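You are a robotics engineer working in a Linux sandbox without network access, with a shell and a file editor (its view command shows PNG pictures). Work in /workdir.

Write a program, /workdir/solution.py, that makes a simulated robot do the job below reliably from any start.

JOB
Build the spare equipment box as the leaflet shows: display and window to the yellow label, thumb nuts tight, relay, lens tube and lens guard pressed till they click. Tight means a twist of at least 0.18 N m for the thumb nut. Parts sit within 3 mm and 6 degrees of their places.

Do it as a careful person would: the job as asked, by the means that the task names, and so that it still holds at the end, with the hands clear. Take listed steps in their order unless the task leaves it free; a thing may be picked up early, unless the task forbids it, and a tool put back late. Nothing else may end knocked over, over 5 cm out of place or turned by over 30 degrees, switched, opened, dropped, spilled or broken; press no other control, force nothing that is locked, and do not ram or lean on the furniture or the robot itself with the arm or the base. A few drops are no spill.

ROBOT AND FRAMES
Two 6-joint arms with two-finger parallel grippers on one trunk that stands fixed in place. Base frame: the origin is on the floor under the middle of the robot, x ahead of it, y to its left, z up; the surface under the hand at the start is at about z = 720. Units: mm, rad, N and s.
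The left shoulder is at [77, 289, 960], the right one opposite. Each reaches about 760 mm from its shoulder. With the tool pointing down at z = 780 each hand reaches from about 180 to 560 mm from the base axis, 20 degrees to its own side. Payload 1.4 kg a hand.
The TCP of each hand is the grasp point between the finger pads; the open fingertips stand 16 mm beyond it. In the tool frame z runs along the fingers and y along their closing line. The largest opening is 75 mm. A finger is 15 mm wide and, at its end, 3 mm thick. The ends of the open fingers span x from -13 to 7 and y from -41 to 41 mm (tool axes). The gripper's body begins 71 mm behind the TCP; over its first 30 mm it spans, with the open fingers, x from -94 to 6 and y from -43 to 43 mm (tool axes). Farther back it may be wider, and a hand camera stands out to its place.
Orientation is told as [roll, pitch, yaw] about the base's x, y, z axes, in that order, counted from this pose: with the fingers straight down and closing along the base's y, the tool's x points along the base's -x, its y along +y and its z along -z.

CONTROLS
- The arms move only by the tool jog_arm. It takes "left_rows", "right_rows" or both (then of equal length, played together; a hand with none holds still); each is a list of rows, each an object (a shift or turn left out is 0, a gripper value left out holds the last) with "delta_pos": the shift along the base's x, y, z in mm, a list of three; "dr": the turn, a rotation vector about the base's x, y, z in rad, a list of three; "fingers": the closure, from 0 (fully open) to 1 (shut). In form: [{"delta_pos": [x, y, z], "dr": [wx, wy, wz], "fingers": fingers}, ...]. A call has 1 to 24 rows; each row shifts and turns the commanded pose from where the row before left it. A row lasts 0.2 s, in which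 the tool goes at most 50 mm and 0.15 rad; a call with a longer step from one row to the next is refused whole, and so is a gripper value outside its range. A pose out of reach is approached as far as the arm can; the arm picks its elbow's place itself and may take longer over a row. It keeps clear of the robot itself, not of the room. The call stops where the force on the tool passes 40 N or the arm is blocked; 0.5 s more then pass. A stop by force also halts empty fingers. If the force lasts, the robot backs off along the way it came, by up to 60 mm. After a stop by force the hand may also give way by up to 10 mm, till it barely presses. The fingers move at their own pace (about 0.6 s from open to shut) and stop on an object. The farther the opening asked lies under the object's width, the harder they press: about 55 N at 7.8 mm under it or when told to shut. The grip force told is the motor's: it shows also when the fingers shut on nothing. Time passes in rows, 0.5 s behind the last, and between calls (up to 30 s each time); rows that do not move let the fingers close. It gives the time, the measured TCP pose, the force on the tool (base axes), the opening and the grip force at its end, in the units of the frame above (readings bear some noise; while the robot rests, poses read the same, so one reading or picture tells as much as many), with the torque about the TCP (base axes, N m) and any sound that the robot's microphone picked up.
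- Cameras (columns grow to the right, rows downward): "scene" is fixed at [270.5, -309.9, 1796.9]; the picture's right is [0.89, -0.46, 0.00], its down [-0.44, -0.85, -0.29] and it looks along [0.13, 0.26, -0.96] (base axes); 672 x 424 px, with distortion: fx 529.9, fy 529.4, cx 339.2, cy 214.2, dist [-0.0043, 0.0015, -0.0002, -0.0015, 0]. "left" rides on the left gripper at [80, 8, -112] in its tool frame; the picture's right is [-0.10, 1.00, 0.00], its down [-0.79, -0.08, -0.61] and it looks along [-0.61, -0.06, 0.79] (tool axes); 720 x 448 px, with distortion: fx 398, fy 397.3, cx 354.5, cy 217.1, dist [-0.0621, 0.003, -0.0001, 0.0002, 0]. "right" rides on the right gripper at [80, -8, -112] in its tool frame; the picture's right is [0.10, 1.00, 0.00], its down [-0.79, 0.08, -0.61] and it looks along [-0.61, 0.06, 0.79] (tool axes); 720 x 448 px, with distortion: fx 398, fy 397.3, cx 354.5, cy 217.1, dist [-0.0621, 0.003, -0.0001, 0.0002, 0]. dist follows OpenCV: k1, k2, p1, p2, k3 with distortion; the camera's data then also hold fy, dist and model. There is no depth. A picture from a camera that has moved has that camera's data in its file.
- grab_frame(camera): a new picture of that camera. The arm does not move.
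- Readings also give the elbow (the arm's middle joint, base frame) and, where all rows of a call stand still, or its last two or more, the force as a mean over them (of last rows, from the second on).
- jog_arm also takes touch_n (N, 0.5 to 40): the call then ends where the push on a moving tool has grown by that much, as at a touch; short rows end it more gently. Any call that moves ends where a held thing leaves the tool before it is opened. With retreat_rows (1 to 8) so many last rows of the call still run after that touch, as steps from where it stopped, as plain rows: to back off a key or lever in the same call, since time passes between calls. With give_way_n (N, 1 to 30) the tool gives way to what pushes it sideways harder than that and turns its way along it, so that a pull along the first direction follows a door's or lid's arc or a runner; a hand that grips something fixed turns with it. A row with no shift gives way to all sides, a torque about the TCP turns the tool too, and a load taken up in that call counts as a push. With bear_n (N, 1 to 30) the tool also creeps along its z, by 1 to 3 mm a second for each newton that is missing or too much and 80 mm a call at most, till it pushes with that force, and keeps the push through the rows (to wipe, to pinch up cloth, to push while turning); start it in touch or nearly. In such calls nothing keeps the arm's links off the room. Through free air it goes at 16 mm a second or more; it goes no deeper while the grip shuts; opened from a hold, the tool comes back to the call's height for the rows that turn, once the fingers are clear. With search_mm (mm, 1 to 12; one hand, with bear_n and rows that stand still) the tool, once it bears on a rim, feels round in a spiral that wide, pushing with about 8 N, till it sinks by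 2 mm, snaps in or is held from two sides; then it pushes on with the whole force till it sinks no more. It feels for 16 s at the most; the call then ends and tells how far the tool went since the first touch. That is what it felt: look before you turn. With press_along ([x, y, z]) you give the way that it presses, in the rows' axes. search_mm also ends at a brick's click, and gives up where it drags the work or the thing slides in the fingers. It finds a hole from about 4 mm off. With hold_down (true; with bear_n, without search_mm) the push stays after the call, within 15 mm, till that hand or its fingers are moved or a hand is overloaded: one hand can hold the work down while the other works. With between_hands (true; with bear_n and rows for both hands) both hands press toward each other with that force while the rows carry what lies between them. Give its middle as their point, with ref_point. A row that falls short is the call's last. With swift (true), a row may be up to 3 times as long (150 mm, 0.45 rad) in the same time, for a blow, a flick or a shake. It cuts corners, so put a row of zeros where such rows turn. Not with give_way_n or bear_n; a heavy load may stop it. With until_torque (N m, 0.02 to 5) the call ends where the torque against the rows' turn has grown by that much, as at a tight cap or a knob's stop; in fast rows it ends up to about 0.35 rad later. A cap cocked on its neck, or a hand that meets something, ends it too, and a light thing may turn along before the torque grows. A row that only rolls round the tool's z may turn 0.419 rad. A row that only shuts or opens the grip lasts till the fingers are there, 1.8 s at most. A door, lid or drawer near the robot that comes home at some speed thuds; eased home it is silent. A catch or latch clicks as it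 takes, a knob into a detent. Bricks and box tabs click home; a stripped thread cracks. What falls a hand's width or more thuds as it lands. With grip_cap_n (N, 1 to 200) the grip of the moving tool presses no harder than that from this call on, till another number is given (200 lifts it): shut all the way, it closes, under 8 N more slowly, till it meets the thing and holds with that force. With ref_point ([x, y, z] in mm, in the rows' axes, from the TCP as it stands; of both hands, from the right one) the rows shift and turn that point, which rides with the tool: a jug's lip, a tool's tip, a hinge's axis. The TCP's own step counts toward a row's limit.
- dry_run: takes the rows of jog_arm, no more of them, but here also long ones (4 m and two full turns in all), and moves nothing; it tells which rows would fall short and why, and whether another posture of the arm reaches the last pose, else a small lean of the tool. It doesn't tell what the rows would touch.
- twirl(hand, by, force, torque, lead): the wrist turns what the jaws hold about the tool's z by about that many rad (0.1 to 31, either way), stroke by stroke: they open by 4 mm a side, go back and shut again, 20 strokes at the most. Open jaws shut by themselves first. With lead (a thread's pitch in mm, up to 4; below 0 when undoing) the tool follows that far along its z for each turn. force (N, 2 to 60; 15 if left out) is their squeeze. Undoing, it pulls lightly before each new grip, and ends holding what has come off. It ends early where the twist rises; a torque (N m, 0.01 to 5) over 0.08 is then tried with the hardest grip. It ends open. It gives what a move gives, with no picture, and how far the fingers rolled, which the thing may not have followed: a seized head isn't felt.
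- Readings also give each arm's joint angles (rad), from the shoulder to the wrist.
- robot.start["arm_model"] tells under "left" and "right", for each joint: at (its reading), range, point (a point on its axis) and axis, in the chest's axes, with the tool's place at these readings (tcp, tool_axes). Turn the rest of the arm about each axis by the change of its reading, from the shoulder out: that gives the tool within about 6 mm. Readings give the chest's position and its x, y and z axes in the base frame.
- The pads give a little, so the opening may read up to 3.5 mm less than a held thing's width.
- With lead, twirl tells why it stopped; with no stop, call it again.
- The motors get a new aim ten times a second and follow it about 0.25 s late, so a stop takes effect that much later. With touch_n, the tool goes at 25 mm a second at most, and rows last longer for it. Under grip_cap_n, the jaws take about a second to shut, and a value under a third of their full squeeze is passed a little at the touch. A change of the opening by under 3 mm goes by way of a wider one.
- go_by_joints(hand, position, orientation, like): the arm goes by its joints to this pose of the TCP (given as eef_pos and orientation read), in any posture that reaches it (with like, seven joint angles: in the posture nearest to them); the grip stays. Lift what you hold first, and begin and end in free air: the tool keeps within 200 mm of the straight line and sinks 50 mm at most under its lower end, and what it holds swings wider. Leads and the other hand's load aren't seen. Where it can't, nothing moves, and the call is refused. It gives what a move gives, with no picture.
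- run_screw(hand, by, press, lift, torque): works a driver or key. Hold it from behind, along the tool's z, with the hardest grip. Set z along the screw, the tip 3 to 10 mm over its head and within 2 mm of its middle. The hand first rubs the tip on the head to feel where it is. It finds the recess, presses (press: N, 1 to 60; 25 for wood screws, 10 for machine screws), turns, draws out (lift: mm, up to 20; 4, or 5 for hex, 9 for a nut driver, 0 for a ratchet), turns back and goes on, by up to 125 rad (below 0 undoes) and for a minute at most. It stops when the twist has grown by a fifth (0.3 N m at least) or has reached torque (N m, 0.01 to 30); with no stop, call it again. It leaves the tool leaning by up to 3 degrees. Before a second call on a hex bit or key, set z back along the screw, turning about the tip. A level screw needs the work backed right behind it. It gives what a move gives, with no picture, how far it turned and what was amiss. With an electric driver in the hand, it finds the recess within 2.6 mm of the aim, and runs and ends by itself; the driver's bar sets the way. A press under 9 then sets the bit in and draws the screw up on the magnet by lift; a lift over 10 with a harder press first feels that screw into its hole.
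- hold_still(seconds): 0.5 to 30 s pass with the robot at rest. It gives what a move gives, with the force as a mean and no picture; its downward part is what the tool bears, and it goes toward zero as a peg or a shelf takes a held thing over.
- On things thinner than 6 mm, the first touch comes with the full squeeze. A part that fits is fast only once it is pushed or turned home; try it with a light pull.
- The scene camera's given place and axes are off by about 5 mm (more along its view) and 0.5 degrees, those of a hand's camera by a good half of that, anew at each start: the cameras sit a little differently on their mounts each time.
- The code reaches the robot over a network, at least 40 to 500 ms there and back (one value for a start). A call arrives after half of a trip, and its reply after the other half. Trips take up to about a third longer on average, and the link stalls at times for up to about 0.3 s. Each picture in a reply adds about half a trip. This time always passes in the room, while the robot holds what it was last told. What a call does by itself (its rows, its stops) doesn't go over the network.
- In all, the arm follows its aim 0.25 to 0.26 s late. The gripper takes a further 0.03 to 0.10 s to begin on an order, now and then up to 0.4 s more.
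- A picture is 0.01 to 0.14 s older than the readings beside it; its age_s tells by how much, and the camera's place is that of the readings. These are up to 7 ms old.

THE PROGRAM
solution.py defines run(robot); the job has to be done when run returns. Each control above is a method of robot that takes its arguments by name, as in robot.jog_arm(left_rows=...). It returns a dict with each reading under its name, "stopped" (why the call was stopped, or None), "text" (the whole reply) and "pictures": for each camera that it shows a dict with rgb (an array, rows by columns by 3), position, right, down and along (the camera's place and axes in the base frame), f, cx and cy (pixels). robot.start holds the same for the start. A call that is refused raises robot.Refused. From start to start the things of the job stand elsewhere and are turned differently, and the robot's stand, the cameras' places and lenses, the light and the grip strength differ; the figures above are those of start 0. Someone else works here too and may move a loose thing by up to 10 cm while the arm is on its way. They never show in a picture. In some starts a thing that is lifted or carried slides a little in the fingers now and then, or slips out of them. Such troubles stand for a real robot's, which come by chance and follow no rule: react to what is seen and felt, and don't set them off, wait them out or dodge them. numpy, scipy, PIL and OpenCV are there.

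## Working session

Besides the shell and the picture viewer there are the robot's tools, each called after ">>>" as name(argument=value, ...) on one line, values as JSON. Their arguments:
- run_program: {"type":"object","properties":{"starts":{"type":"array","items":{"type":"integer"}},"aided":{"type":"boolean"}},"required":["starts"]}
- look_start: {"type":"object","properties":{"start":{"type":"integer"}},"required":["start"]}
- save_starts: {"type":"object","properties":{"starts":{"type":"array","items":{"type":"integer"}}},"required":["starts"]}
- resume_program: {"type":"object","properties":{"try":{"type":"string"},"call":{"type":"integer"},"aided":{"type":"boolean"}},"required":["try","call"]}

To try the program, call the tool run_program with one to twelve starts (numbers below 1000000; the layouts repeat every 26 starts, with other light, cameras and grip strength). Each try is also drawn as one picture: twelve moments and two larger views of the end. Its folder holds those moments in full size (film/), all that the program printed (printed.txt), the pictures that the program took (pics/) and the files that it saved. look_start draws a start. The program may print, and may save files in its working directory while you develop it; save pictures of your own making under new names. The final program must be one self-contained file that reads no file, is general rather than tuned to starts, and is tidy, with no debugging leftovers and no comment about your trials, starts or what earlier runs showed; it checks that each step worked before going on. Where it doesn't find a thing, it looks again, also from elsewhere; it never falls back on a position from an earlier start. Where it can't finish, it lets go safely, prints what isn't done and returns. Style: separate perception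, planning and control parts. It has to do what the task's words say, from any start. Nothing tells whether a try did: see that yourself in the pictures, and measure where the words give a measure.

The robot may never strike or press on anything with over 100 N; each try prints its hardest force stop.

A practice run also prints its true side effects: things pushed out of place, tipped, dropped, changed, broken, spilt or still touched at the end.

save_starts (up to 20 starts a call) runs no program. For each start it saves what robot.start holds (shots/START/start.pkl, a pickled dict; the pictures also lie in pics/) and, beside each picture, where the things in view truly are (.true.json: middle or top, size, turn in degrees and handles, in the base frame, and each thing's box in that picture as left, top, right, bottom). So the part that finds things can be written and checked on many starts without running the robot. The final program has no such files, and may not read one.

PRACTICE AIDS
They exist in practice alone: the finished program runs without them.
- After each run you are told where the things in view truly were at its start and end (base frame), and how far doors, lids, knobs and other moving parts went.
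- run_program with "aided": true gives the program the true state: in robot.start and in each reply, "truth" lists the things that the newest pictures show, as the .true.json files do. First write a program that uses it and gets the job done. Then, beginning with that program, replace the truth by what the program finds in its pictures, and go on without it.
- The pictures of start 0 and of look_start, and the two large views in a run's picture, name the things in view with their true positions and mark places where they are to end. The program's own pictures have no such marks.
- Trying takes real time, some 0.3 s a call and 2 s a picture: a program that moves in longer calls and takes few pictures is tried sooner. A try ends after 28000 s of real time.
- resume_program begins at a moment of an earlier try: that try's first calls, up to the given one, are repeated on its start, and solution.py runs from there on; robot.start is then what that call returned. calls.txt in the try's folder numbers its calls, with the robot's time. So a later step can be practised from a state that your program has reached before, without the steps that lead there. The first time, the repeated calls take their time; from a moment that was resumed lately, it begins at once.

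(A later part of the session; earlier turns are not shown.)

```bash
cd /workdir; wc -l src/*.py; cat src/s_steps.py
```

```text
   193 src/a_geometry.py
   148 src/b_shapes.py
    99 src/c_parts.py
    66 src/d_view.py
   203 src/e_fit.py
   250 src/f_belief.py
   275 src/g_detect.py
   213 src/h_survey.py
   198 src/k_room.py
   322 src/l_grips.py
   117 src/m_drag.py
    79 src/n_leaflet.py
   169 src/p_hand.py
   161 src/q_watcher.py
   129 src/r_builder.py
   220 src/s_steps.py
  2842 total
# ======================================================================================
# Control: the steps of the job
# ======================================================================================

SEATED = 2.5
# Readings of the twist on a nut, which hold the wrist's friction: where it begins to bear, enough, aimed at.
NUT_BEARS, NUT_TIGHT, NUT_AIM = 0.2, 0.29, 0.36


class Builder(Mover):
    """Fits the parts in the leaflet's order and checks each of them."""

    def __init__(self, robot):
        super().__init__(robot)
        self.refusal, self.todo = robot.Refused, [seat for step in LEAFLET for seat in step]

    def build(self):
        self.persist(self.survey)
        self.persist(self.draw_bracket)
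        while self.todo:
            self.persist(self.fit, self.todo[0])
            done = self.todo.pop(0)
            if done.finish == "screw" and self.todo[0].finish != "screw":
                for seat in LEAFLET[-2]:
                    self.persist(self.fit, seat)

    def persist(self, step, *arguments, tries=7):
        """Runs a step, and after a mishap frees the hands and runs it again."""
        for left in reversed(range(tries)):
            try:
                self.free_hands()
                return step(*arguments)
            except (Trouble, self.refusal) as trouble:
                if not left:
                    raise Trouble(str(trouble)) from trouble

    def free_hands(self):
        for hand in self.hands.values():
            hand.rise(hand.safe_level - hand.tool.p[2])
            if hand.thing:
                self.set_aside(hand)

    def stand_clear(self):
        self.free_hands()
        for hand in self.hands.values():
            self.park(hand)

    def fit(self, seat):
        """Puts a part on its seat, or takes hold of the one that is there, and makes it fast."""
        self.find_strays()
        thing = occupant(self.belief, seat)
        hand = self.retake(thing, seat) if thing else self.insert(seat)
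        thing = hand.thing
        if seat.finish == "screw":
            self.screw(hand, seat)
        else:
            self.push_home(hand, seat)
        hand.rise(max(seat.entry, hand.grip.clear) + 10)
        self.check_seated(hand, thing, seat)

    def bring(self, seat):
        """Stands up and moves parts until one for this seat can be taken straight to it. Gives that move."""
        for _ in range(10):
            self.find_strays()
            self.need(seat.kind)
            pose = seat_pose(self.belief, seat)
            move, thing, picks = next_move(self.belief, self.room, seat, pose)
            if move and move.pose is pose:
                return move
            if move:
                self.carry(move)
            else:
                self.make_way(thing, picks)
        raise Trouble(f"the {seat.kind} can't be brought to its place")

    def retake(self, thing, seat):
        grips = seat_grips(self.belief, self.room(thing), thing, seat, self.belief.pose(thing), 25.0)
        if not grips:
            raise Trouble(f"the {thing.kind} on its seat is out of reach")
        return self.grasp(thing, min(grips.values(), key=lambda grip: grip.cost))

    def insert(self, seat):
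        """Takes a part to its seat and lets it in past the rim."""
        move = self.bring(seat)
        hand = self.pick(move.thing, move.pick)
        hand.grip.opening = move.place.opening
        pose = nearest_fit(seat.kind, move.pose, (move.place.tool @ hand.load).yaw)
        self.travel(hand, hand.tool_for(pose.raised(seat.entry + 22)))
        score, count = self.look(hand)[1].get(self.one("bracket"), (0, 0))
        if score < 0.2 and count > 25:
            self.one("bracket").misses = DOUBTED
            raise Trouble("the bracket is not where it was")
        self.enter(hand, seat)
        return hand

    def over(self, hand, seat, height):
        """The tool's pose with its load at this height over the seat."""
        return hand.tool_for(nearest_fit(seat.kind, seat_pose(self.belief, seat), hand.carried.yaw).raised(height))

    def height(self, hand, seat):
        return float(hand.carried.p[2] - seat_pose(self.belief, seat).p[2])

    def enter(self, hand, seat):
        """Strokes down until the load is past the rim. Each stroke is rehearsed in the air first.

        If the first strokes fail, the later ones try a ring round the aim."""
        for attempt in range(10):
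            aside = rot_z(2.4 * attempt) @ (1.2 * (attempt > 2), 0, 0)
            for depth in (0, 11):
                hand.stroke(hand.reading_for(self.over(hand, seat, seat.entry + 3).shifted(aside)), depth)
                self.look(hand)
            if self.height(hand, seat) < seat.entry - 2.5 and (seat.finish == "screw" or self.sink(hand, seat)):
                return
        raise Trouble(f"the {seat.kind} did not go in")

    def lower(self, hand, seat, height, pace=SLOW, **options):
        """Goes straight down to this height, keeping the level push that the arm has."""
        start = hand.tool
        first = hand.reading_for(start)
        push = (hand.command.p - first.p) * (1, 1, 0)
        hand.play([reading.shifted(push) for reading in hand.line(first, start.raised(height - self.height(hand, seat)), pace)], **options)

    def sink(self, hand, seat):
        """Lowers the load onto its seat. If it hangs on the way, lifts it out again and gives False."""
        if self.height(hand, seat) > 10:
            self.lower(hand, seat, 6, (8.0, 0.02), touch_n=15)
        if self.height(hand, seat) < 13:
            self.lower(hand, seat, -4)
        self.belief.loosen(self.belief.assembly(), 0.7, 0.3)
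        self.look(hand)
        if self.height(hand, seat) < (SEATED if seat.finish == "rest" else seat.entry - 2.5):
            return True
        hand.move(hand.tool.raised(seat.entry + 4 - self.height(hand, seat)))
        return False

    def push_home(self, hand, seat):
        """Presses a part that has to click until it has, and lets go of the load on its seat."""
        thing = hand.thing
        for force in (20, 28, 32) if seat.finish == "click" else ():
            if not thing.fast:
                hand.press(force)
                self.belief.loosen(self.belief.assembly(), 0.7, 0.3)
                self.look(hand)
        if seat.finish == "rest" and self.height(hand, seat) > SEATED and not self.sink(hand, seat):
            self.enter(hand, seat)
        height = self.height(hand, seat)
        pose = nearest_fit(seat.kind, seat_pose(self.belief, seat), hand.carried.yaw)
        self.let_go(hand, pose.raised(height * (height > SEATED)), "built", hand.grip.opening)
        if seat.finish == "click" and not thing.fast:
            raise Trouble(f"the {thing.kind} did not click")

    def check_seated(self, hand, thing, seat):
        picture, scores = self.look(hand)
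        score, count = scores.get(thing, (0, 0))
        if score < 0.3 and count > 15:
            thing.where, thing.misses = "table", DOUBTED
            raise Trouble(f"the {thing.kind} does not show on its seat")

    def screw(self, hand, seat):
        """Rolls the held nut down its stud stroke by stroke, till the twist rises and it can be tightened."""
        if self.height(hand, seat) > NUT_REST + 1:
            self.lower(hand, seat, NUT_REST - 2)
        nut, base, height = hand.thing, seat_pose(self.belief, seat), np.clip(self.height(hand, seat), 0, NUT_REST)
        bears, hand.thing = nut.fast, None
        self.belief.put(nut, base.raised(height), "built", 0.7, 0.5)
        low, high = roll_range(self.belief, hand.side, base)
        try:
            for stroke in range(int((NUT_REST + 3) / NUT_PITCH * 2 * np.pi / (high - low))):
                if bears and self.tighten(hand, nut):
                    nut.z, nut.fast = base.p[2], True
                    return
                start = roll_angle(hand.side, hand.tool, base)
                bears = bool(self.roll(hand, nut, low, 1.5, until_torque=NUT_BEARS)["stopped"])
                nut.z = max(nut.z - NUT_PITCH * (start - roll_angle(hand.side, hand.tool, base)) / (2 * np.pi), base.p[2])
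                self.regrip(hand, nut, min(high, low + 1.6) if bears else high, look=bears or stroke % 3 == 0)
            raise Trouble("the nut does not get tight")
        finally:
            hand.set_fingers(NUT_OPENING)

    def roll(self, hand, nut, to, press=0.0, **options):
        """Rolls the hand round the nut to an angle from the arm's bearing."""
        pose = self.belief.pose(nut).raised(-press)
        start = roll_angle(hand.side, hand.tool, pose)
        angles = np.linspace(start, to, int(abs(to - start) / 0.14) + 2)[1:]
        return hand.play([hand.reading_for(nut_tool(hand.side, pose, angle)) for angle in angles], **options)

    def regrip(self, hand, nut, to, look):
        hand.set_fingers(NUT_OPENING)
        self.roll(hand, nut, to)
        if look:
            self.belief.loosen(self.belief.assembly(), 0.5, 0.3)
            self.look(hand)
        hand.set_fingers(0)
        if abs(hand.opening - HOLDS["nut"][0].width + 1) > 4:
            nut.where, nut.misses = "table", DOUBTED
            raise Trouble("the fingers missed the nut")

    def tighten(self, hand, nut):
        """Turns on in small steps, reading the twist at rest after each. Gives whether it got high enough."""
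        pose, twists = self.belief.pose(nut), [0.0]
        for angle in roll_angle(hand.side, hand.tool, pose) - 0.06 * np.arange(1, 14):
            twists.append(hand.play([hand.reading_for(nut_tool(hand.side, pose, angle))] * 3)[hand.side + "_moment"][2])
            if min(twists[-2:]) > NUT_AIM:
                break
        return max(map(min, twists, twists[1:])) > NUT_TIGHT


def work(builder):
    try:
        builder.build()
    except Trouble as trouble:
        print(f"Stopped: {trouble}. Not fitted: {', '.join(seat.kind for seat in builder.todo)}.")
    try:
        builder.persist(builder.stand_clear, tries=3)
    except Trouble as trouble:
        print(f"The hands could not be taken clear: {trouble}.")


def run(robot):
    work(Builder(robot))
```

```bash
cd /workdir; cat src/r_builder.py src/p_hand.py
```

```text
# ======================================================================================
# Control: taking and leaving parts
# ======================================================================================

class Mover(Watcher):
    """Takes parts and puts them elsewhere on the table."""

    def reach_for(self, thing, grip):
        """Brings the open fingers round a part, looking on the way."""
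        hand, planned = self.hands[grip.side], self.belief.pose(thing)
        self.travel(hand, lifted(self.belief, hand.side, grip.tool, grip.tool.p[2] + grip.clear + 30) or grip.tool.raised(grip.clear), grip.opening)
        for height in (grip.clear, 0):
            score, count = self.look(hand)[1].get(thing, (0, 0))
            if score < 0.3 and count > 8:
                thing.misses = DOUBTED
                raise Trouble(f"the {thing.kind} is not where it was")
            hand.move(followed(grip, planned, self.belief.pose(thing)).raised(height))
        return hand

    def grasp(self, thing, grip):
        """Shuts the fingers on a part and learns how it sits in them."""
        hand = self.reach_for(thing, grip)
        self.look(hand)
        hand.set_fingers(0)
        if abs(hand.opening - grip.hold.width + 1) > 4:
            hand.set_fingers(grip.opening)
            thing.misses = DOUBTED
            raise Trouble(f"the fingers missed the {thing.kind}")
        self.belief.loosen([thing], 1.5, 1.5)
        picture, _ = self.look(hand)
        hand.thing, hand.seen_load, hand.held_width = thing, picture.pose.inv() @ self.belief.pose(thing), hand.opening
        hand.grip, thing.where = grip, "held"
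        return hand

    def pick(self, thing, grip):
        hand = self.grasp(thing, grip)
        thing.fast = False
        hand.rise(20)
        return hand

    def let_go(self, hand, pose, where, opening):
        """Opens the fingers; the part is then taken to be at this pose."""
        thing, hand.thing = hand.thing, None
        self.belief.put(thing, pose, where, *((0.7, 0.5) if where == "built" else (2.0, 1.5)))
        hand.set_fingers(opening)

    def put_down(self, move):
        hand, had_fallen = self.hands[move.pick.side], move.thing.lie is not None
        self.travel(hand, landing(self.belief, self.room(), move, hand.load).raised(20))
        self.look(hand)
        tool = landing(self.belief, self.room(), move, hand.load)
        hand.move(tool.raised(3))
        hand.move(tool.raised(-1.5), SLOW)
        self.let_go(hand, Pose((*hand.carried.p[:2], move.pose.p[2]), move.pose.R), "table", move.place.opening)
        hand.rise(move.place.clear + 11)
        score, count = self.look(hand)[1].get(move.thing, (0, 0))
        if had_fallen or (score < 0.4 and count > 8):
            self.seek(move.thing, 60.0)
        for thing in self.belief.things:
            if had_fallen and thing.where == "lost":
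                thing.misses = DOUBTED

    def carry(self, move):
        """Takes a part to another spot on the table; or, if parts are in the way there, one of those."""
        for other in in_the_way(self.room(move.thing), move):
            return self.clear_away(other, [move.pose(move.thing.shape.corners * 1.3)], [move.thing])
        self.pick(move.thing, move.pick)
        self.put_down(move)

    def set_aside(self, hand):
        """Puts what a hand holds down on a free spot, the way it was taken up."""
        move = return_move(self.belief, self.room(), hand.thing, hand.grip, hand.load)
        if move is None:
            raise Trouble(f"there is no free spot for the {hand.thing.kind}")
        self.put_down(move)

    def make_way(self, thing, picks, reserved=(), busy=()):
        """Clears away a part that keeps the fingers from this one."""
        for grip in picks:
            if grip.blockers and can_be_freed(grip) and grip.blockers.isdisjoint(busy):
                return self.clear_away(min(grip.blockers, key=lambda other: other.shape.radius), reserved, (*busy, thing))
        raise Trouble(f"the {thing.kind} is out of reach")

    def clear_away(self, thing, reserved=(), busy=()):
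        room = self.room(thing)
        picks = picks_for(self.belief, room, thing)
        move = table_move(self.belief, room, thing, picks, reserved=reserved)
        if move:
            self.carry(move)
        else:
            self.make_way(thing, picks, reserved, busy)

    def draw_bracket(self):
        """Pulls the bracket by a stud to where the hands reach it well, once the way and the place are clear."""
        bracket = self.one("bracket")
        for _ in range(12):
            self.find_strays()
            drag = plan_drag(self.belief, self.room(bracket), bracket)
            poses = drag.poses if drag else [self.belief.pose(bracket)]
            blockers = hemmed_in(self.belief, self.clutter, poses[-1]) | (drag.blockers if drag else set())
            for thing in sorted(blockers, key=lambda other: self.belief.pose(other).p[0]):
                self.clear_away(thing, swept(poses))
            if not drag:
                return
            if not blockers:
                self.pull(bracket, drag)

    def pull(self, bracket, drag):
        hand = self.reach_for(bracket, drag.grips[0])
        bracket.misses = DOUBTED
        hand.set_fingers(0, grip_cap_n=18)
        try:
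            readings = [hand.command]
            for grip in drag.grips[1:]:
                goal = hand.reading_for(grip.tool)
                readings += [between(readings[-1], goal, share) for share in (0.5, 1)]
            if not hand.play(eased(hand.side, readings))["stopped"]:
                behind = np.clip((readings[-1].p - hand.read.p) * (1, 1, 0), -25, 25)
                hand.play([hand.command.shifted(behind * share) for share in (0.25, 0.5, 0.75, 1)])
            hand.move(hand.tool, SLOW)
        finally:
            hand.set_fingers(drag.grips[-1].opening, grip_cap_n=200)
        stud = np.array([*drag.grips[0].hold.at, 0])
        pose = min(drag.poses, key=lambda pose: norm(pose(stud) - hand.tool(PINCH)))
        self.belief.put(bracket, pose.shifted((hand.tool(PINCH) - pose(stud)) * (1, 1, 0)))
        hand.rise(90)
        self.seek(bracket, 50)


# ======================================================================================
# Control: one hand
# ======================================================================================

ROWS_PER_CALL = 24
# The longest step of a row: mm, rad.
FAST, CARRY, NEAR, SLOW = (45.0, 0.14), (32.0, 0.1), (16.0, 0.06), (4.0, 0.02)
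LEAD_IN = np.array([0.012, 0, 0, 0, 0.01, 0.03])


class Trouble(Exception):
    """A step did not go as planned."""


def paced(path, pace):
    """Poses along path(0 to 1) that start and end softly and keep within the pace."""
    poses = [path(share) for share in np.linspace(0, 1, 9)]
    steps = max(max(norm(b.p - a.p) / pace[0], norm(vector_of(b.R @ a.R.T)) / pace[1]) for a, b in zip(poses, poses[1:]))
    count = int(8 * 1.4 * steps) + 1
    times = np.arange(1, count + 1) / count
    return [path(share) for share in 0.3 * times + 0.7 * (1 - np.cos(np.pi * times)) / 2]


def eased(side, readings):
    """The readings after the first, with more rows wherever a nearly straight elbow would turn fast."""
    joints = [inverse(side, reading) for reading in readings]
    elbows = [STRAIGHT_ELBOW if q is None else q[2] for q in joints]
    rows = []
    for a, b, before, after in zip(readings, readings[1:], elbows, elbows[1:]):
        count = int(abs(after - before) / 0.05) + 1 if min(before, after) < EASY_ELBOW else 1
        rows += [between(a, b, (n + 1) / count) for n in range(count)]
    return rows + rows[-1:] * (2 if min(elbows[-6:]) < EASY_ELBOW else 0)


class Hand:
    """Moves one arm. It is given true poses and works out the readings that belong to them."""

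    def __init__(self, robot, side, belief):
        self.robot, self.side, self.belief = robot, side, belief
        self.thing, self.grip, self.seen_load, self.held_width, self.camera_twists = None, None, None, 0.0, []
        self.take(robot.start)
        self.command, self.parked, self.safe_level = self.read, False, 0.0

    def listen(self, reply):
        heard = [line for line in reply["text"].splitlines() if "heard" in line]
        if self.thing and any(sound in line for line in heard for sound in ("snap", "click")):
            self.thing.fast = True
        return reply

    def take(self, reply):
        self.read, self.joints = tool_of(self.side, reply), joints_of(self.side, reply)
        self.opening = reply[self.side + "_opening"]
        self.belief.note_joints(self.side, self.joints)

    @property
    def tool(self):
        return self.belief.true_tool(self.side, self.read, self.joints)

    @property
    def load(self):
        """The held part's pose in the tool's frame."""
        return self.belief.mount(self.side) @ self.seen_load

    @property
    def carried(self):
        """The held part's pose."""
        return self.tool @ self.load

    def tool_for(self, pose):
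        """The tool's pose at which the held part has this one."""
        return pose @ self.load.inv()

    def reading_for(self, tool):
        found = self.belief.joints_at(self.side, tool)
        return forward(self.side, found[1]) if found else self.read @ self.tool.inv() @ tool

    def jog(self, rows, **options):
        """Plays rows, after which the command is where the tool stands. Notices if the load has gone."""
        reply = self.listen(self.robot.jog_arm(**{self.side + "_rows": rows}, **options))
        self.take(reply)
        self.command, self.parked = self.read, False
        if self.thing and (self.opening < self.held_width - 4 or "left the tool" in (reply["stopped"] or "")):
            thing, self.thing, pose = self.thing, None, self.carried
            self.belief.put(thing, upright(*pose(thing.shape.middle)[:2], yaw=pose.yaw), "lost")
            thing.misses = DOUBTED
            raise Trouble(f"the {thing.kind} slipped from the fingers")
        return reply

    def play(self, readings, fingers=None, **options):
        """Plays a row for each reading. Gives the last reply."""
        poses = [self.command, *readings]
        rows = [{"delta_pos": (b.p - a.p).tolist(), "dr": vector_of(b.R @ a.R.T).tolist()} for a, b in zip(poses, poses[1:])]
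        if fingers is not None:
            rows[0]["fingers"] = float(np.clip(1 - fingers / FULL_OPENING, 0, 1))
        for first in range(0, len(rows), ROWS_PER_CALL):
            reply = self.jog(rows[first:first + ROWS_PER_CALL], **options)
            if reply["stopped"] or "out of reach" in reply["text"]:
                return reply
        if "bear_n" not in options:
            self.command = poses[-1]
        return reply

    def line(self, start, tool, pace):
        """The readings for a straight move from the reading `start` to the true pose `tool`."""
        q = inverse(self.side, start)
        first = self.belief.true_tool(self.side, start, self.joints if q is None else q)
        return paced(lambda share: self.reading_for(between(first, tool, share)), pace)

    def swing(self, start, tool, pace):
        """The readings for a move in which the joints turn evenly."""
        a, b = inverse(self.side, start), inverse(self.side, self.reading_for(tool))
        if a is None or b is None:
            return self.line(start, tool, pace)
        return paced(lambda share: forward(self.side, a + share * (b - a)), pace)

    def glide(self, readings, fingers=None):
        """A move through free air. A stretched arm is moved gently and given time to come to rest."""
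        reply = self.play(eased(self.side, [self.command, *readings]), fingers)
        if reply["stopped"] or norm(self.read.p - readings[-1].p) > 25:
            raise Trouble(f"the {self.side} hand did not get to its place: {reply['stopped'] or 'out of reach'}")
        self.command = between(self.command, self.read, 0.6)

    def move(self, tool, pace=NEAR, fingers=None):
        self.glide(self.line(self.command, tool, pace), fingers)

    def stroke(self, goal, depth=0.0):
        """Comes down to the reading `goal` and on by depth, always from the same side, as the joints have play."""
        top = goal.raised(10)
        aside = forward(self.side, inverse(self.side, top) + LEAD_IN)
        rows = [self.command.raised(max(top.p[2] - self.command.p[2], 0))] * 2 + [aside, aside, between(aside, top, 0.6), top]
        rows += [goal.raised(height) for height in np.linspace(10, -depth, int(depth / 3.5) + 4)[1:]]
        return self.play(rows) if depth else self.glide(rows)

    def travel(self, ends, goal, fingers=None):
        """Up to the first end, across to the second and down to the goal."""
        pace = CARRY if self.thing else FAST
        readings = self.line(self.command, ends[0], pace)
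        readings += self.swing(readings[-1], ends[1], pace)
        self.safe_level = 0.0
        self.glide(readings + self.line(readings[-1], goal, pace), fingers)
        self.safe_level = goal.p[2]

    def rise(self, height):
        """Goes straight up by this height, or as far as the arm reaches."""
        for by in np.arange(height, 3, -6):
            if joints_for(self.belief, self.side, self.tool.raised(by)) is not None:
                return self.move(self.tool.raised(by))

    def press(self, force):
        """Presses down with this force, then takes most of the strain off the soft arm again."""
        self.play([self.command] * 10, bear_n=force)
        self.play([self.command.raised(force / 3)] * 2)
        self.command = self.read

    def set_fingers(self, opening, **options):
        return self.play([self.command] * 2, opening, **options)

    def picture(self):
        """Takes a picture. The camera's told pose is off by a steady twist, but else it is the newest reading."""
        data = self.listen(self.robot.grab_frame(camera=self.side))["pictures"][self.side]
        told, camera = told_camera(data), self.read @ MOUNTS[self.side]
        self.camera_twists.append([*(camera.p - told.p), *vector_of(camera.R @ told.R.T)])
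        self.read = told.moved(np.median(self.camera_twists, 0), told.p) @ MOUNTS[self.side].inv()
        picture = Picture(self.side, data, self.read, self.joints, self.opening)
        mask_gripper(picture, self.belief.mount(self.side))
        self.belief.aim(picture)
        return picture
```

```bash
cd /workdir; cat src/f_belief.py src/q_watcher.py
```

```text
# ======================================================================================
# Perception: what is believed about the hands and the parts
# ======================================================================================

COUNTS = {"bracket": 1, "damper": 4, "plate": 1, "gauge": 1, "relay": 1, "cell": 1, "drier": 1, "tube": 1,
          "sleeve": 4, "hood": 1, "nut": 4, "guard": 1}
# How the joints give under the arm's weight: the turn at a middle posture, and its change with the posture.
SAG, SAG_POSTURE = np.radians([0, 0.58, -0.27, 1.15, 0, 0]), np.array([0, 0.8, 1.1, 1.0, 0, 0])
SAG_RATE = np.array([0, 0.0042, -0.0033, -0.0088, -0.0125, 0])
# The readings are zeroed near this tool pose; that shifts and tips each arm's frame.
ZEROED_AT, FRAME_TWIST = (0.0, 390.0, 780.0), np.array([4.5, 0, 0.6, 0, -0.0143, 0])
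OFFSET_SPREAD = np.radians([0.5, 0.45, 0.35, 2.2, 1.7, 2.2])
MOUNT_SPREAD = np.array([2.3, 2.0, 2.3, 0.004, 0.004, 0.01])
DRIFT_SPREAD = np.radians([0.13, 0.12, 0.15, 0.2, 0.12, 0.1])
STRETCHED_SPREAD = np.radians([0, 0.3, 0.5, 0.4, 0, 0])
FRAME_SPREAD = np.array([0.8, 0.8, 1.0, 0.003, 0.006, 0.001])
DOUBTED = 2


@dataclass(eq=False)
class Thing:
    """One part. `where` is "lost", "table", "held" or "built"; `slot` points into the belief.

    `lie` is its turn from upright if it leans or has toppled; `misses` counts the last pictures that failed to show it;
    `fast` tells that it has clicked home or has been tightened."""
    kind: str
    slot: slice
    z: float = TABLE_Z
    where: str = "lost"
    lie: np.ndarray = None
    misses: int = 0
    fast: bool = False

    @property
    def shape(self):
        return SHAPES[self.kind]


class Belief:
    """A Kalman filter over each hand's errors and each part's place and turn.

    A hand has lasting joint offsets, a twist of its camera on the mount, a drift of the joints that
    changes with the posture, and a twist of the whole arm's frame."""

    def __init__(self):
        self.hands = {side: slice(24 * n, 24 * n + 24) for n, side in enumerate(SIDES)}
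        kinds = [kind for kind, count in COUNTS.items() for _ in range(count)]
        self.things = [Thing(kind, slice(48 + 3 * n, 51 + 3 * n)) for n, kind in enumerate(kinds)]
        self.last_joints = {side: np.zeros(6) for side in SIDES}
        self.zeroed = {side: polar_tool(side, *ZEROED_AT) for side in SIDES}
        self.forget()

    def forget(self):
        self.mean = np.zeros(48 + 3 * len(self.things))
        self.doubt(dict.fromkeys(SIDES, 1.0), 1.0)
        for thing in self.things:
            thing.where = "lost"

    def doubt(self, shares, shift):
        """Keeps the values, but allows each hand this share of its whole spread and each part this shift."""
        root = np.diag(np.concatenate([OFFSET_SPREAD, MOUNT_SPREAD, DRIFT_SPREAD, FRAME_SPREAD] * 2
                                      + [(shift, shift, shift / 150)] * len(self.things)))
        for side, tool in self.zeroed.items():
            hand = self.hands[side]
            root[hand, hand][18:21, :6] = -joint_twists(side, inverse(side, tool), tool.p)[:3] * OFFSET_SPREAD
            root[hand] *= shares[side]
        self.cov = root @ root.T

    def errors(self, side):
        """The hand's joint offsets, mount twist, drift and frame twist."""
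        return self.mean[self.hands[side]].reshape(4, 6)

    def offsets(self, side, joints):
        return SAG + SAG_RATE * (joints - SAG_POSTURE) + self.errors(side)[0] + self.errors(side)[2]

    def frame(self, side):
        return Pose().moved(FRAME_TWIST + self.errors(side)[3], self.zeroed[side].p)

    def mount(self, side):
        return MOUNTS[side].moved(self.errors(side)[1], MOUNTS[side].p)

    def true_tool(self, side, read, joints):
        return self.frame(side) @ forward(side, joints + self.offsets(side, joints)) @ forward(side, joints).inv() @ read

    def joints_at(self, side, tool):
        """The true joint angles and their readings when the hand truly has this pose, or None."""
        q = inverse(side, self.frame(side).inv() @ tool)
        return None if q is None else (q, q - self.offsets(side, q - self.offsets(side, q)))

    def aim(self, picture):
        """Sets the picture's camera where it is believed to have been."""
        side = picture.side
        picture.tool = self.true_tool(side, picture.read, picture.joints)
        picture.pose = picture.tool @ self.mount(side)

    def of_kind(self, kind):
        return [thing for thing in self.things if thing.kind == kind]

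    def standing(self, without=()):
        return [thing for thing in self.things if thing.where in ("table", "built") and thing not in without]

    def assembly(self):
        """The bracket and all that is built on it."""
        return self.of_kind("bracket") + [thing for thing in self.things if thing.where == "built"]

    def pose(self, thing):
        x, y, yaw = self.mean[thing.slot]
        return Pose((x, y, thing.z), rot_z(yaw) if thing.lie is None else rot_z(yaw) @ thing.lie)

    def placed(self, things):
        return [(thing.shape, self.pose(thing)) for thing in things]

    def put(self, thing, pose, where="table", shift=2.0, turn=1.5):
        """Starts a part afresh at a pose that is known to `shift` mm and `turn` degrees."""
        pose = head_up(thing.kind, pose)
        thing.z, thing.where, thing.lie, thing.misses = pose.p[2], where, pose.R if pose.lean > 0.03 else None, 0
        self.mean[thing.slot] = *pose.p[:2], pose.yaw if thing.lie is None else 0.0
        self.cov[thing.slot] = self.cov[:, thing.slot] = 0
        self.cov[thing.slot, thing.slot] = np.diag([shift, shift, np.radians(turn)]) ** 2

    def loosen(self, things, shift, turn):
        """Allows that these parts have moved as one."""
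        centre, rates = self.pose(things[0]).p, np.zeros((len(self.mean), 3))
        for thing in things:
            x, y, _ = self.pose(thing).p - centre
            rates[thing.slot] = np.array([[1, 0, -y], [0, 1, x], [0, 0, 1]]) * (shift, shift, np.radians(turn))
        self.cov += rates @ rates.T

    def move_assembly(self, pose):
        """Puts the bracket at this pose, and all that is built on it along with it."""
        things = self.assembly()
        change = pose @ self.pose(things[0]).inv()
        for thing in things:
            self.put(thing, change @ self.pose(thing), "table" if thing is things[0] else "built", 0.5, 0.3)
        self.loosen(things, 2.0, 1.5)

    def turn_round(self, thing):
        """Gives a part half a turn where it stands."""
        if thing.kind == "bracket":
            self.move_assembly(self.pose(thing) @ Pose(R=rot_z(np.pi)))
        else:
            self.mean[thing.slot.stop - 1] += np.pi

    def note_joints(self, side, joints):
        """The drift fades as the posture changes; the first joint's play changes at the least move."""
        change = np.abs(joints - self.last_joints[side])
        self.last_joints[side] = joints
        keep = np.full(6, np.exp(-change.sum() / 1.5 - 0.02))
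        keep[0] = min(keep[0], max(1 - change[0] / 0.02, 0.6 * keep[0]))
        drift = np.arange(len(self.mean))[self.hands[side]][12:18]
        self.mean[drift] *= keep
        self.cov[drift] *= keep[:, None]
        self.cov[:, drift] *= keep
        spread = DRIFT_SPREAD + STRETCHED_SPREAD * np.clip((EASY_ELBOW + 0.15 - joints[2]) / 0.3, 0, 1)
        self.cov[drift, drift] += (1 - keep ** 2) * spread ** 2

    def shake(self, side, times):
        """Allows that the hand lies farther from where it is believed than it mostly does."""
        drift = np.arange(len(self.mean))[self.hands[side]][12:18]
        self.cov[drift, drift] += (times * DRIFT_SPREAD) ** 2

    def camera_rates(self, picture):
        """How the camera's twist about its lens depends on the state: an array 6 x n."""
        side = picture.side
        joints = joint_twists(side, picture.joints + self.offsets(side, picture.joints), picture.pose.p)
        frame, rates = np.eye(6), np.zeros((6, len(self.mean)))
        frame[:3, 3:] = np.cross(np.eye(3), picture.pose.p - self.zeroed[side].p).T
        rates[:, self.hands[side]] = np.hstack([joints, np.kron(np.eye(2), picture.tool.R), joints, frame])
        return rates

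    def edge_rates(self, picture, edges, things):
        """How the pixels of edges depend on the state: an array n x 2 x state."""
        rates = -pixel_rates(picture, edges.points, picture.pose.p) @ self.camera_rates(picture)
        for number, thing in enumerate(things):
            own = edges.group // 1000 == number
            rates[own, :, thing.slot] = pixel_rates(picture, edges.points[own], self.pose(thing).p)[..., [0, 1, 5]]
        return rates

    def observe(self, picture, blockers=(), ignored=()):
        """Fits all standing parts to the picture's edges. Gives each seen part's (score, edge count)."""
        self.aim(picture)
        things = [t for t in self.standing(ignored) if in_view(picture, t.shape, self.pose(t))]
        blockers = [*blockers, *self.placed(self.standing([*things, *ignored]))]
        start, root = self.mean.copy(), np.linalg.cholesky(self.cov + 1e-12 * np.eye(len(self.cov)))
        size, scores, trusted = len(start), {}, np.ones(len(things))
        total = np.zeros(size + 3 * len(things))
        for stage in ("search", "rough", "fine", "fine") if things else ():
            edges = expected_edges(picture, self.placed(things), blockers)
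            if len(edges) < 8:
                self.mean = start
                break
            rates, owner = self.edge_rates(picture, edges, things) @ root, edges.group // 1000
            if stage == "search":
                total[:size] = search_edges([(picture, edges, rates)])
            else:
                across = np.hstack([(edges.normals[:, :, None] * rates).sum(1), model_slack(edges, len(things))])
                reach, widths = EDGE_STAGES[stage]
                offsets, weights = edge_candidates(picture, edges, reach)
                total[size:] = 0
                step, share, information = settle(across, offsets, weights * trusted[owner, None], 0 * total, widths, total)
                total += step
                share = agreement(across @ step, offsets, weights, widths[-1])
                scores = {t: (float(share[owner == n].mean()), int((owner == n).sum()))
                          for n, t in enumerate(things) if (owner == n).any()}
                trusted = np.array([np.clip((scores.get(t, (0,))[0] - 0.2) / 0.2, 0.001, 1) for t in things])
            self.mean = start + root @ total[:size]
            self.aim(picture)
        else:
            if things:
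                self.cov = root @ np.linalg.inv(information)[:size, :size] @ root.T
        self.aim(picture)
        return scores


def follow_load(picture, shape, pose):
    """Fits a held part anew. It mostly stays put, but it may have slid down and swung in the fingers."""
    def fit(shift, turn, search=1):
        freedom = np.kron(np.eye(2), picture.tool.R) @ freedom_of(shift, turn)
        return fit_shape([picture], shape, pose, freedom, centre=picture.tool(PINCH), search=search)

    best = fit((0.3, 0.3, 0.3), (0.2, 0.5, 0.2), search=0)
    for shift, turn, margin in (((0.5, 0.3, 4.5), (0.3, 2, 0.3), 0.05), ((3, 0.3, 6), (0.3, 9, 0.3), 0.2)):
        slid = fit(shift, turn)
        if slid.score > best.score + margin and norm(picture.project(slid.pose(shape.middle)) - picture.project(pose(shape.middle))) > 1.5:
            best = slid
        if best.score > 0.5:
            break
    return best


def model_slack(edges, count, pixels=0.3):
    """Lets each part's edges shift and swell a little in each picture, since no model is exact."""
    slack = np.zeros((len(edges), count, 3))
    for number in range(count):
        own = edges.group // 1000 == number
        if own.any():
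            outward = unit(edges.pixels[own] - edges.pixels[own].mean(0))
            slack[own, number] = pixels * np.column_stack([edges.normals[own], (edges.normals[own] * outward).sum(1)])
    return slack.reshape(len(edges), -1)


def in_view(picture, shape, pose):
    middle = picture.pose.inv()(pose(shape.middle))
    if middle[2] < 30:
        return False
    margin = shape.reach / middle[2] * picture.focal[0]
    pixel = picture.pixels(middle)
    return bool((pixel > -margin).all() and (pixel < np.array(picture.free.shape[::-1]) + margin).all())


# ======================================================================================
# Control: moving about and looking
# ======================================================================================

# Tool poses as polar_tool takes them: bearing, radius, height, tilt, roll.
PARK = (-0.9, 250, 980)
SURVEY_VIEWS = [(-1.0, 260, 970, 0, 0.3), (-0.65, 230, 980, 0, 0), (-0.3, 215, 950, -0.2, 0), (0.15, 230, 980, 0, 0),
                (0.5, 215, 950, -0.2, 0), (0.95, 230, 980, 0, 0), (0.9, 330, 930, 0.3, 0.6), (0.6, 380, 950, 0.25, 0),
                (0.6, 420, 910, 0, -1.3), (0.55, 520, 900, 0.55, 0), (0.1, 520, 900, 0.55, 0), (0.15, 420, 910, 0, 1.3),
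                (0.1, 380, 950, 0.25, 0), (-0.35, 520, 900, 0.55, 0), (-0.45, 380, 950, 0.25, 0)]


class Watcher:
    """Both hands and what their cameras have learnt of the table."""

    def __init__(self, robot):
        self.belief = Belief()
        self.hands = {side: Hand(robot, side, self.belief) for side in SIDES}
        self.clutter, self.table_colours, self.scans = Clutter(*np.zeros((2, *FLOOR.size[::-1]), np.uint8)), {}, 0

    def one(self, kind):
        return self.belief.of_kind(kind)[0]

    def room(self, without=None):
        clutter = self.clutter.round(self.belief.pose(without)(without.shape.corners)) if without else self.clutter
        return Room(clutter, {thing: self.belief.pose(thing) for thing in self.belief.standing([without])})

    def travel(self, hand, goal, opening=None):
        """Takes one hand to a pose in free air, with the other hand out of the way."""
        for other in self.hands.values():
            if other is not hand:
                self.park(other)
        self.cross(hand, goal, opening)

    def route(self, hand, goal, opening=None):
        load = hand.load(hand.thing.shape.skin) if hand.thing else ()
        return plan_route(self.belief, self.room(), hand.side, hand.tool, goal, max(hand.opening, opening or 0), load)

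    def cross(self, hand, goal, opening=None):
        ends = self.route(hand, goal, opening)
        if ends is None:
            raise Trouble("there is no clear way for the arm")
        hand.travel(ends, goal, opening)

    def park(self, hand):
        if not hand.parked:
            self.cross(hand, polar_tool(hand.side, *PARK))
            hand.parked = True

    def look(self, hand, ignored=()):
        """Takes a picture and learns from it; a second one if it agrees badly. Gives it and each seen part's score."""
        for last in (False, True):
            picture, kept = hand.picture(), (self.belief.mean.copy(), self.belief.cov.copy())
            picture.table = self.table_colours.get(hand.side)
            held = [(hand.thing.shape, picture.pose @ hand.seen_load)] if hand.thing else []
            scores = self.belief.observe(picture, held, ignored)
            if last or overall(scores) > 0.3 or sum(count for _, count in scores.values()) < 50:
                break
            self.belief.mean, self.belief.cov = kept
            self.belief.shake(hand.side, 3)
        for thing, (score, count) in scores.items():
            thing.misses = 0 if score > 0.4 else thing.misses + (score < 0.2 and count > 25)
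        if hand.thing:
            hand.seen_load = picture.pose.inv() @ follow_load(picture, hand.thing.shape, picture.pose @ hand.seen_load).pose
        return picture, scores

    def looks_from(self, views, ignored=()):
        """Takes a picture from each viewpoint to which there is a clear way, as far as pictures are asked for."""
        for side, tool in views:
            if self.route(self.hands[side], tool):
                self.travel(self.hands[side], tool, 0)
                yield self.look(self.hands[side], ignored)[0]

    def scan(self):
        """Pictures of the whole table from both hands, each time from somewhat other bearings."""
        turn, self.scans = 0.15 * np.sin(2.0 * self.scans), self.scans + 1
        return list(self.looks_from((side, polar_tool(side, bearing + turn, *rest)) for side in SIDES for bearing, *rest in SURVEY_VIEWS))

    def survey(self):
        """Learns the hands' errors, the places of the parts and what else stands on the table."""
        for _ in range(3):
            pictures = self.scan()
            self.table_colours = {side: table_colour([p for p in pictures if p.side == side]) for side in SIDES}
            for picture in pictures:
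                picture.table = self.table_colours[picture.side]
            if map_table(self.belief, pictures):
                break
        else:
            raise Trouble("the bracket is not to be found")
        self.clutter = Clutter(*clutter_map(pictures, self.belief.placed(self.belief.standing())))
        for thing in self.belief.standing():
            self.face(thing, pictures)
        if any(thing.where == "lost" for thing in self.belief.things):
            self.search_table()
            self.clutter = Clutter(*clutter_map(pictures, self.belief.placed(self.belief.standing())))

    def search_table(self):
        """Looks over the whole table again for the parts that are lost."""
        lost = [thing for thing in self.belief.things if thing.where == "lost"]
        pictures = self.scan()
        for thing in lost:
            fit = locate(self.belief, pictures, thing, WORK_AREA, LOW_LEVELS)
            if fit.weight > FOUND:
                self.adopt(thing, fit.pose, pictures)

    def seek(self, thing, radius=110.0):
        """Looks for a part round the place where it was, from several sides, and else all over the table."""
        centre, pictures = footing(thing.kind, self.belief.pose(thing)), []
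        grid = Grid(centre[:2] - radius - thing.shape.radius, centre[:2] + radius + thing.shape.radius)
        ignored = self.belief.assembly() if thing.kind == "bracket" else [thing]
        for picture in self.looks_from(viewpoints(self.belief, centre)[:5], ignored):
            pictures.append(picture)
            if len(pictures) > 1:
                fit = locate(self.belief, pictures, thing, grid, levels_near(self.belief, thing), seats_for(self.belief, thing))
                if fit.weight > (0.5 if len(pictures) < 4 else FOUND):
                    return self.adopt(thing, fit.pose, pictures)
        thing.where, thing.misses = "lost", 0
        self.search_table()

    def adopt(self, thing, pose, pictures):
        """Takes a part to be at a pose where these pictures show it. The bracket takes along what is built on it."""
        old = self.belief.pose(thing)
        if thing.kind == "bracket":
            self.belief.move_assembly(upright(*pose.p, old.yaw + wrap(pose.yaw - old.yaw, np.pi)))
        else:
            self.belief.put(thing, right_way_round(pictures, thing.kind, pose, old, self.belief.placed(self.belief.standing([thing]))))
        self.belief.observe(pictures[-1])
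        self.face(thing, pictures)

    def face(self, thing, pictures):
        """Makes sure on which side a part has its front, if it has one, and looks from there if need be."""
        def evidence_in(some):
            return front_evidence(list(some), thing.kind, self.belief.pose(thing), self.belief.placed(self.belief.standing([thing])))

        if thing.kind in FRONTS and thing.lie is None:
            evidence = evidence_in(pictures)
            for view in side_views(self.belief, self.belief.pose(thing))[:5]:
                if abs(evidence) < 1.5:
                    evidence += evidence_in(self.looks_from([view]))
            if abs(evidence) < 0.5:
                thing.misses = DOUBTED
            elif evidence < 0:
                self.belief.turn_round(thing)

    def find_strays(self):
        """Seeks each loose part that has fallen or has failed to show where it was believed to be."""
        for thing in self.belief.things:
            if thing.where in ("lost", "table") and thing.misses >= DOUBTED:
                self.seek(thing)
        self.need("bracket")

    def need(self, kind):
        """Makes sure that a loose part of this kind is known."""
        for thing in sorted(self.belief.of_kind(kind), key=lambda thing: thing.where != "table"):
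            if thing.where == "lost":
                self.seek(thing)
            if thing.where == "table":
                return
        raise Trouble(f"the {kind} is not to be found")
```

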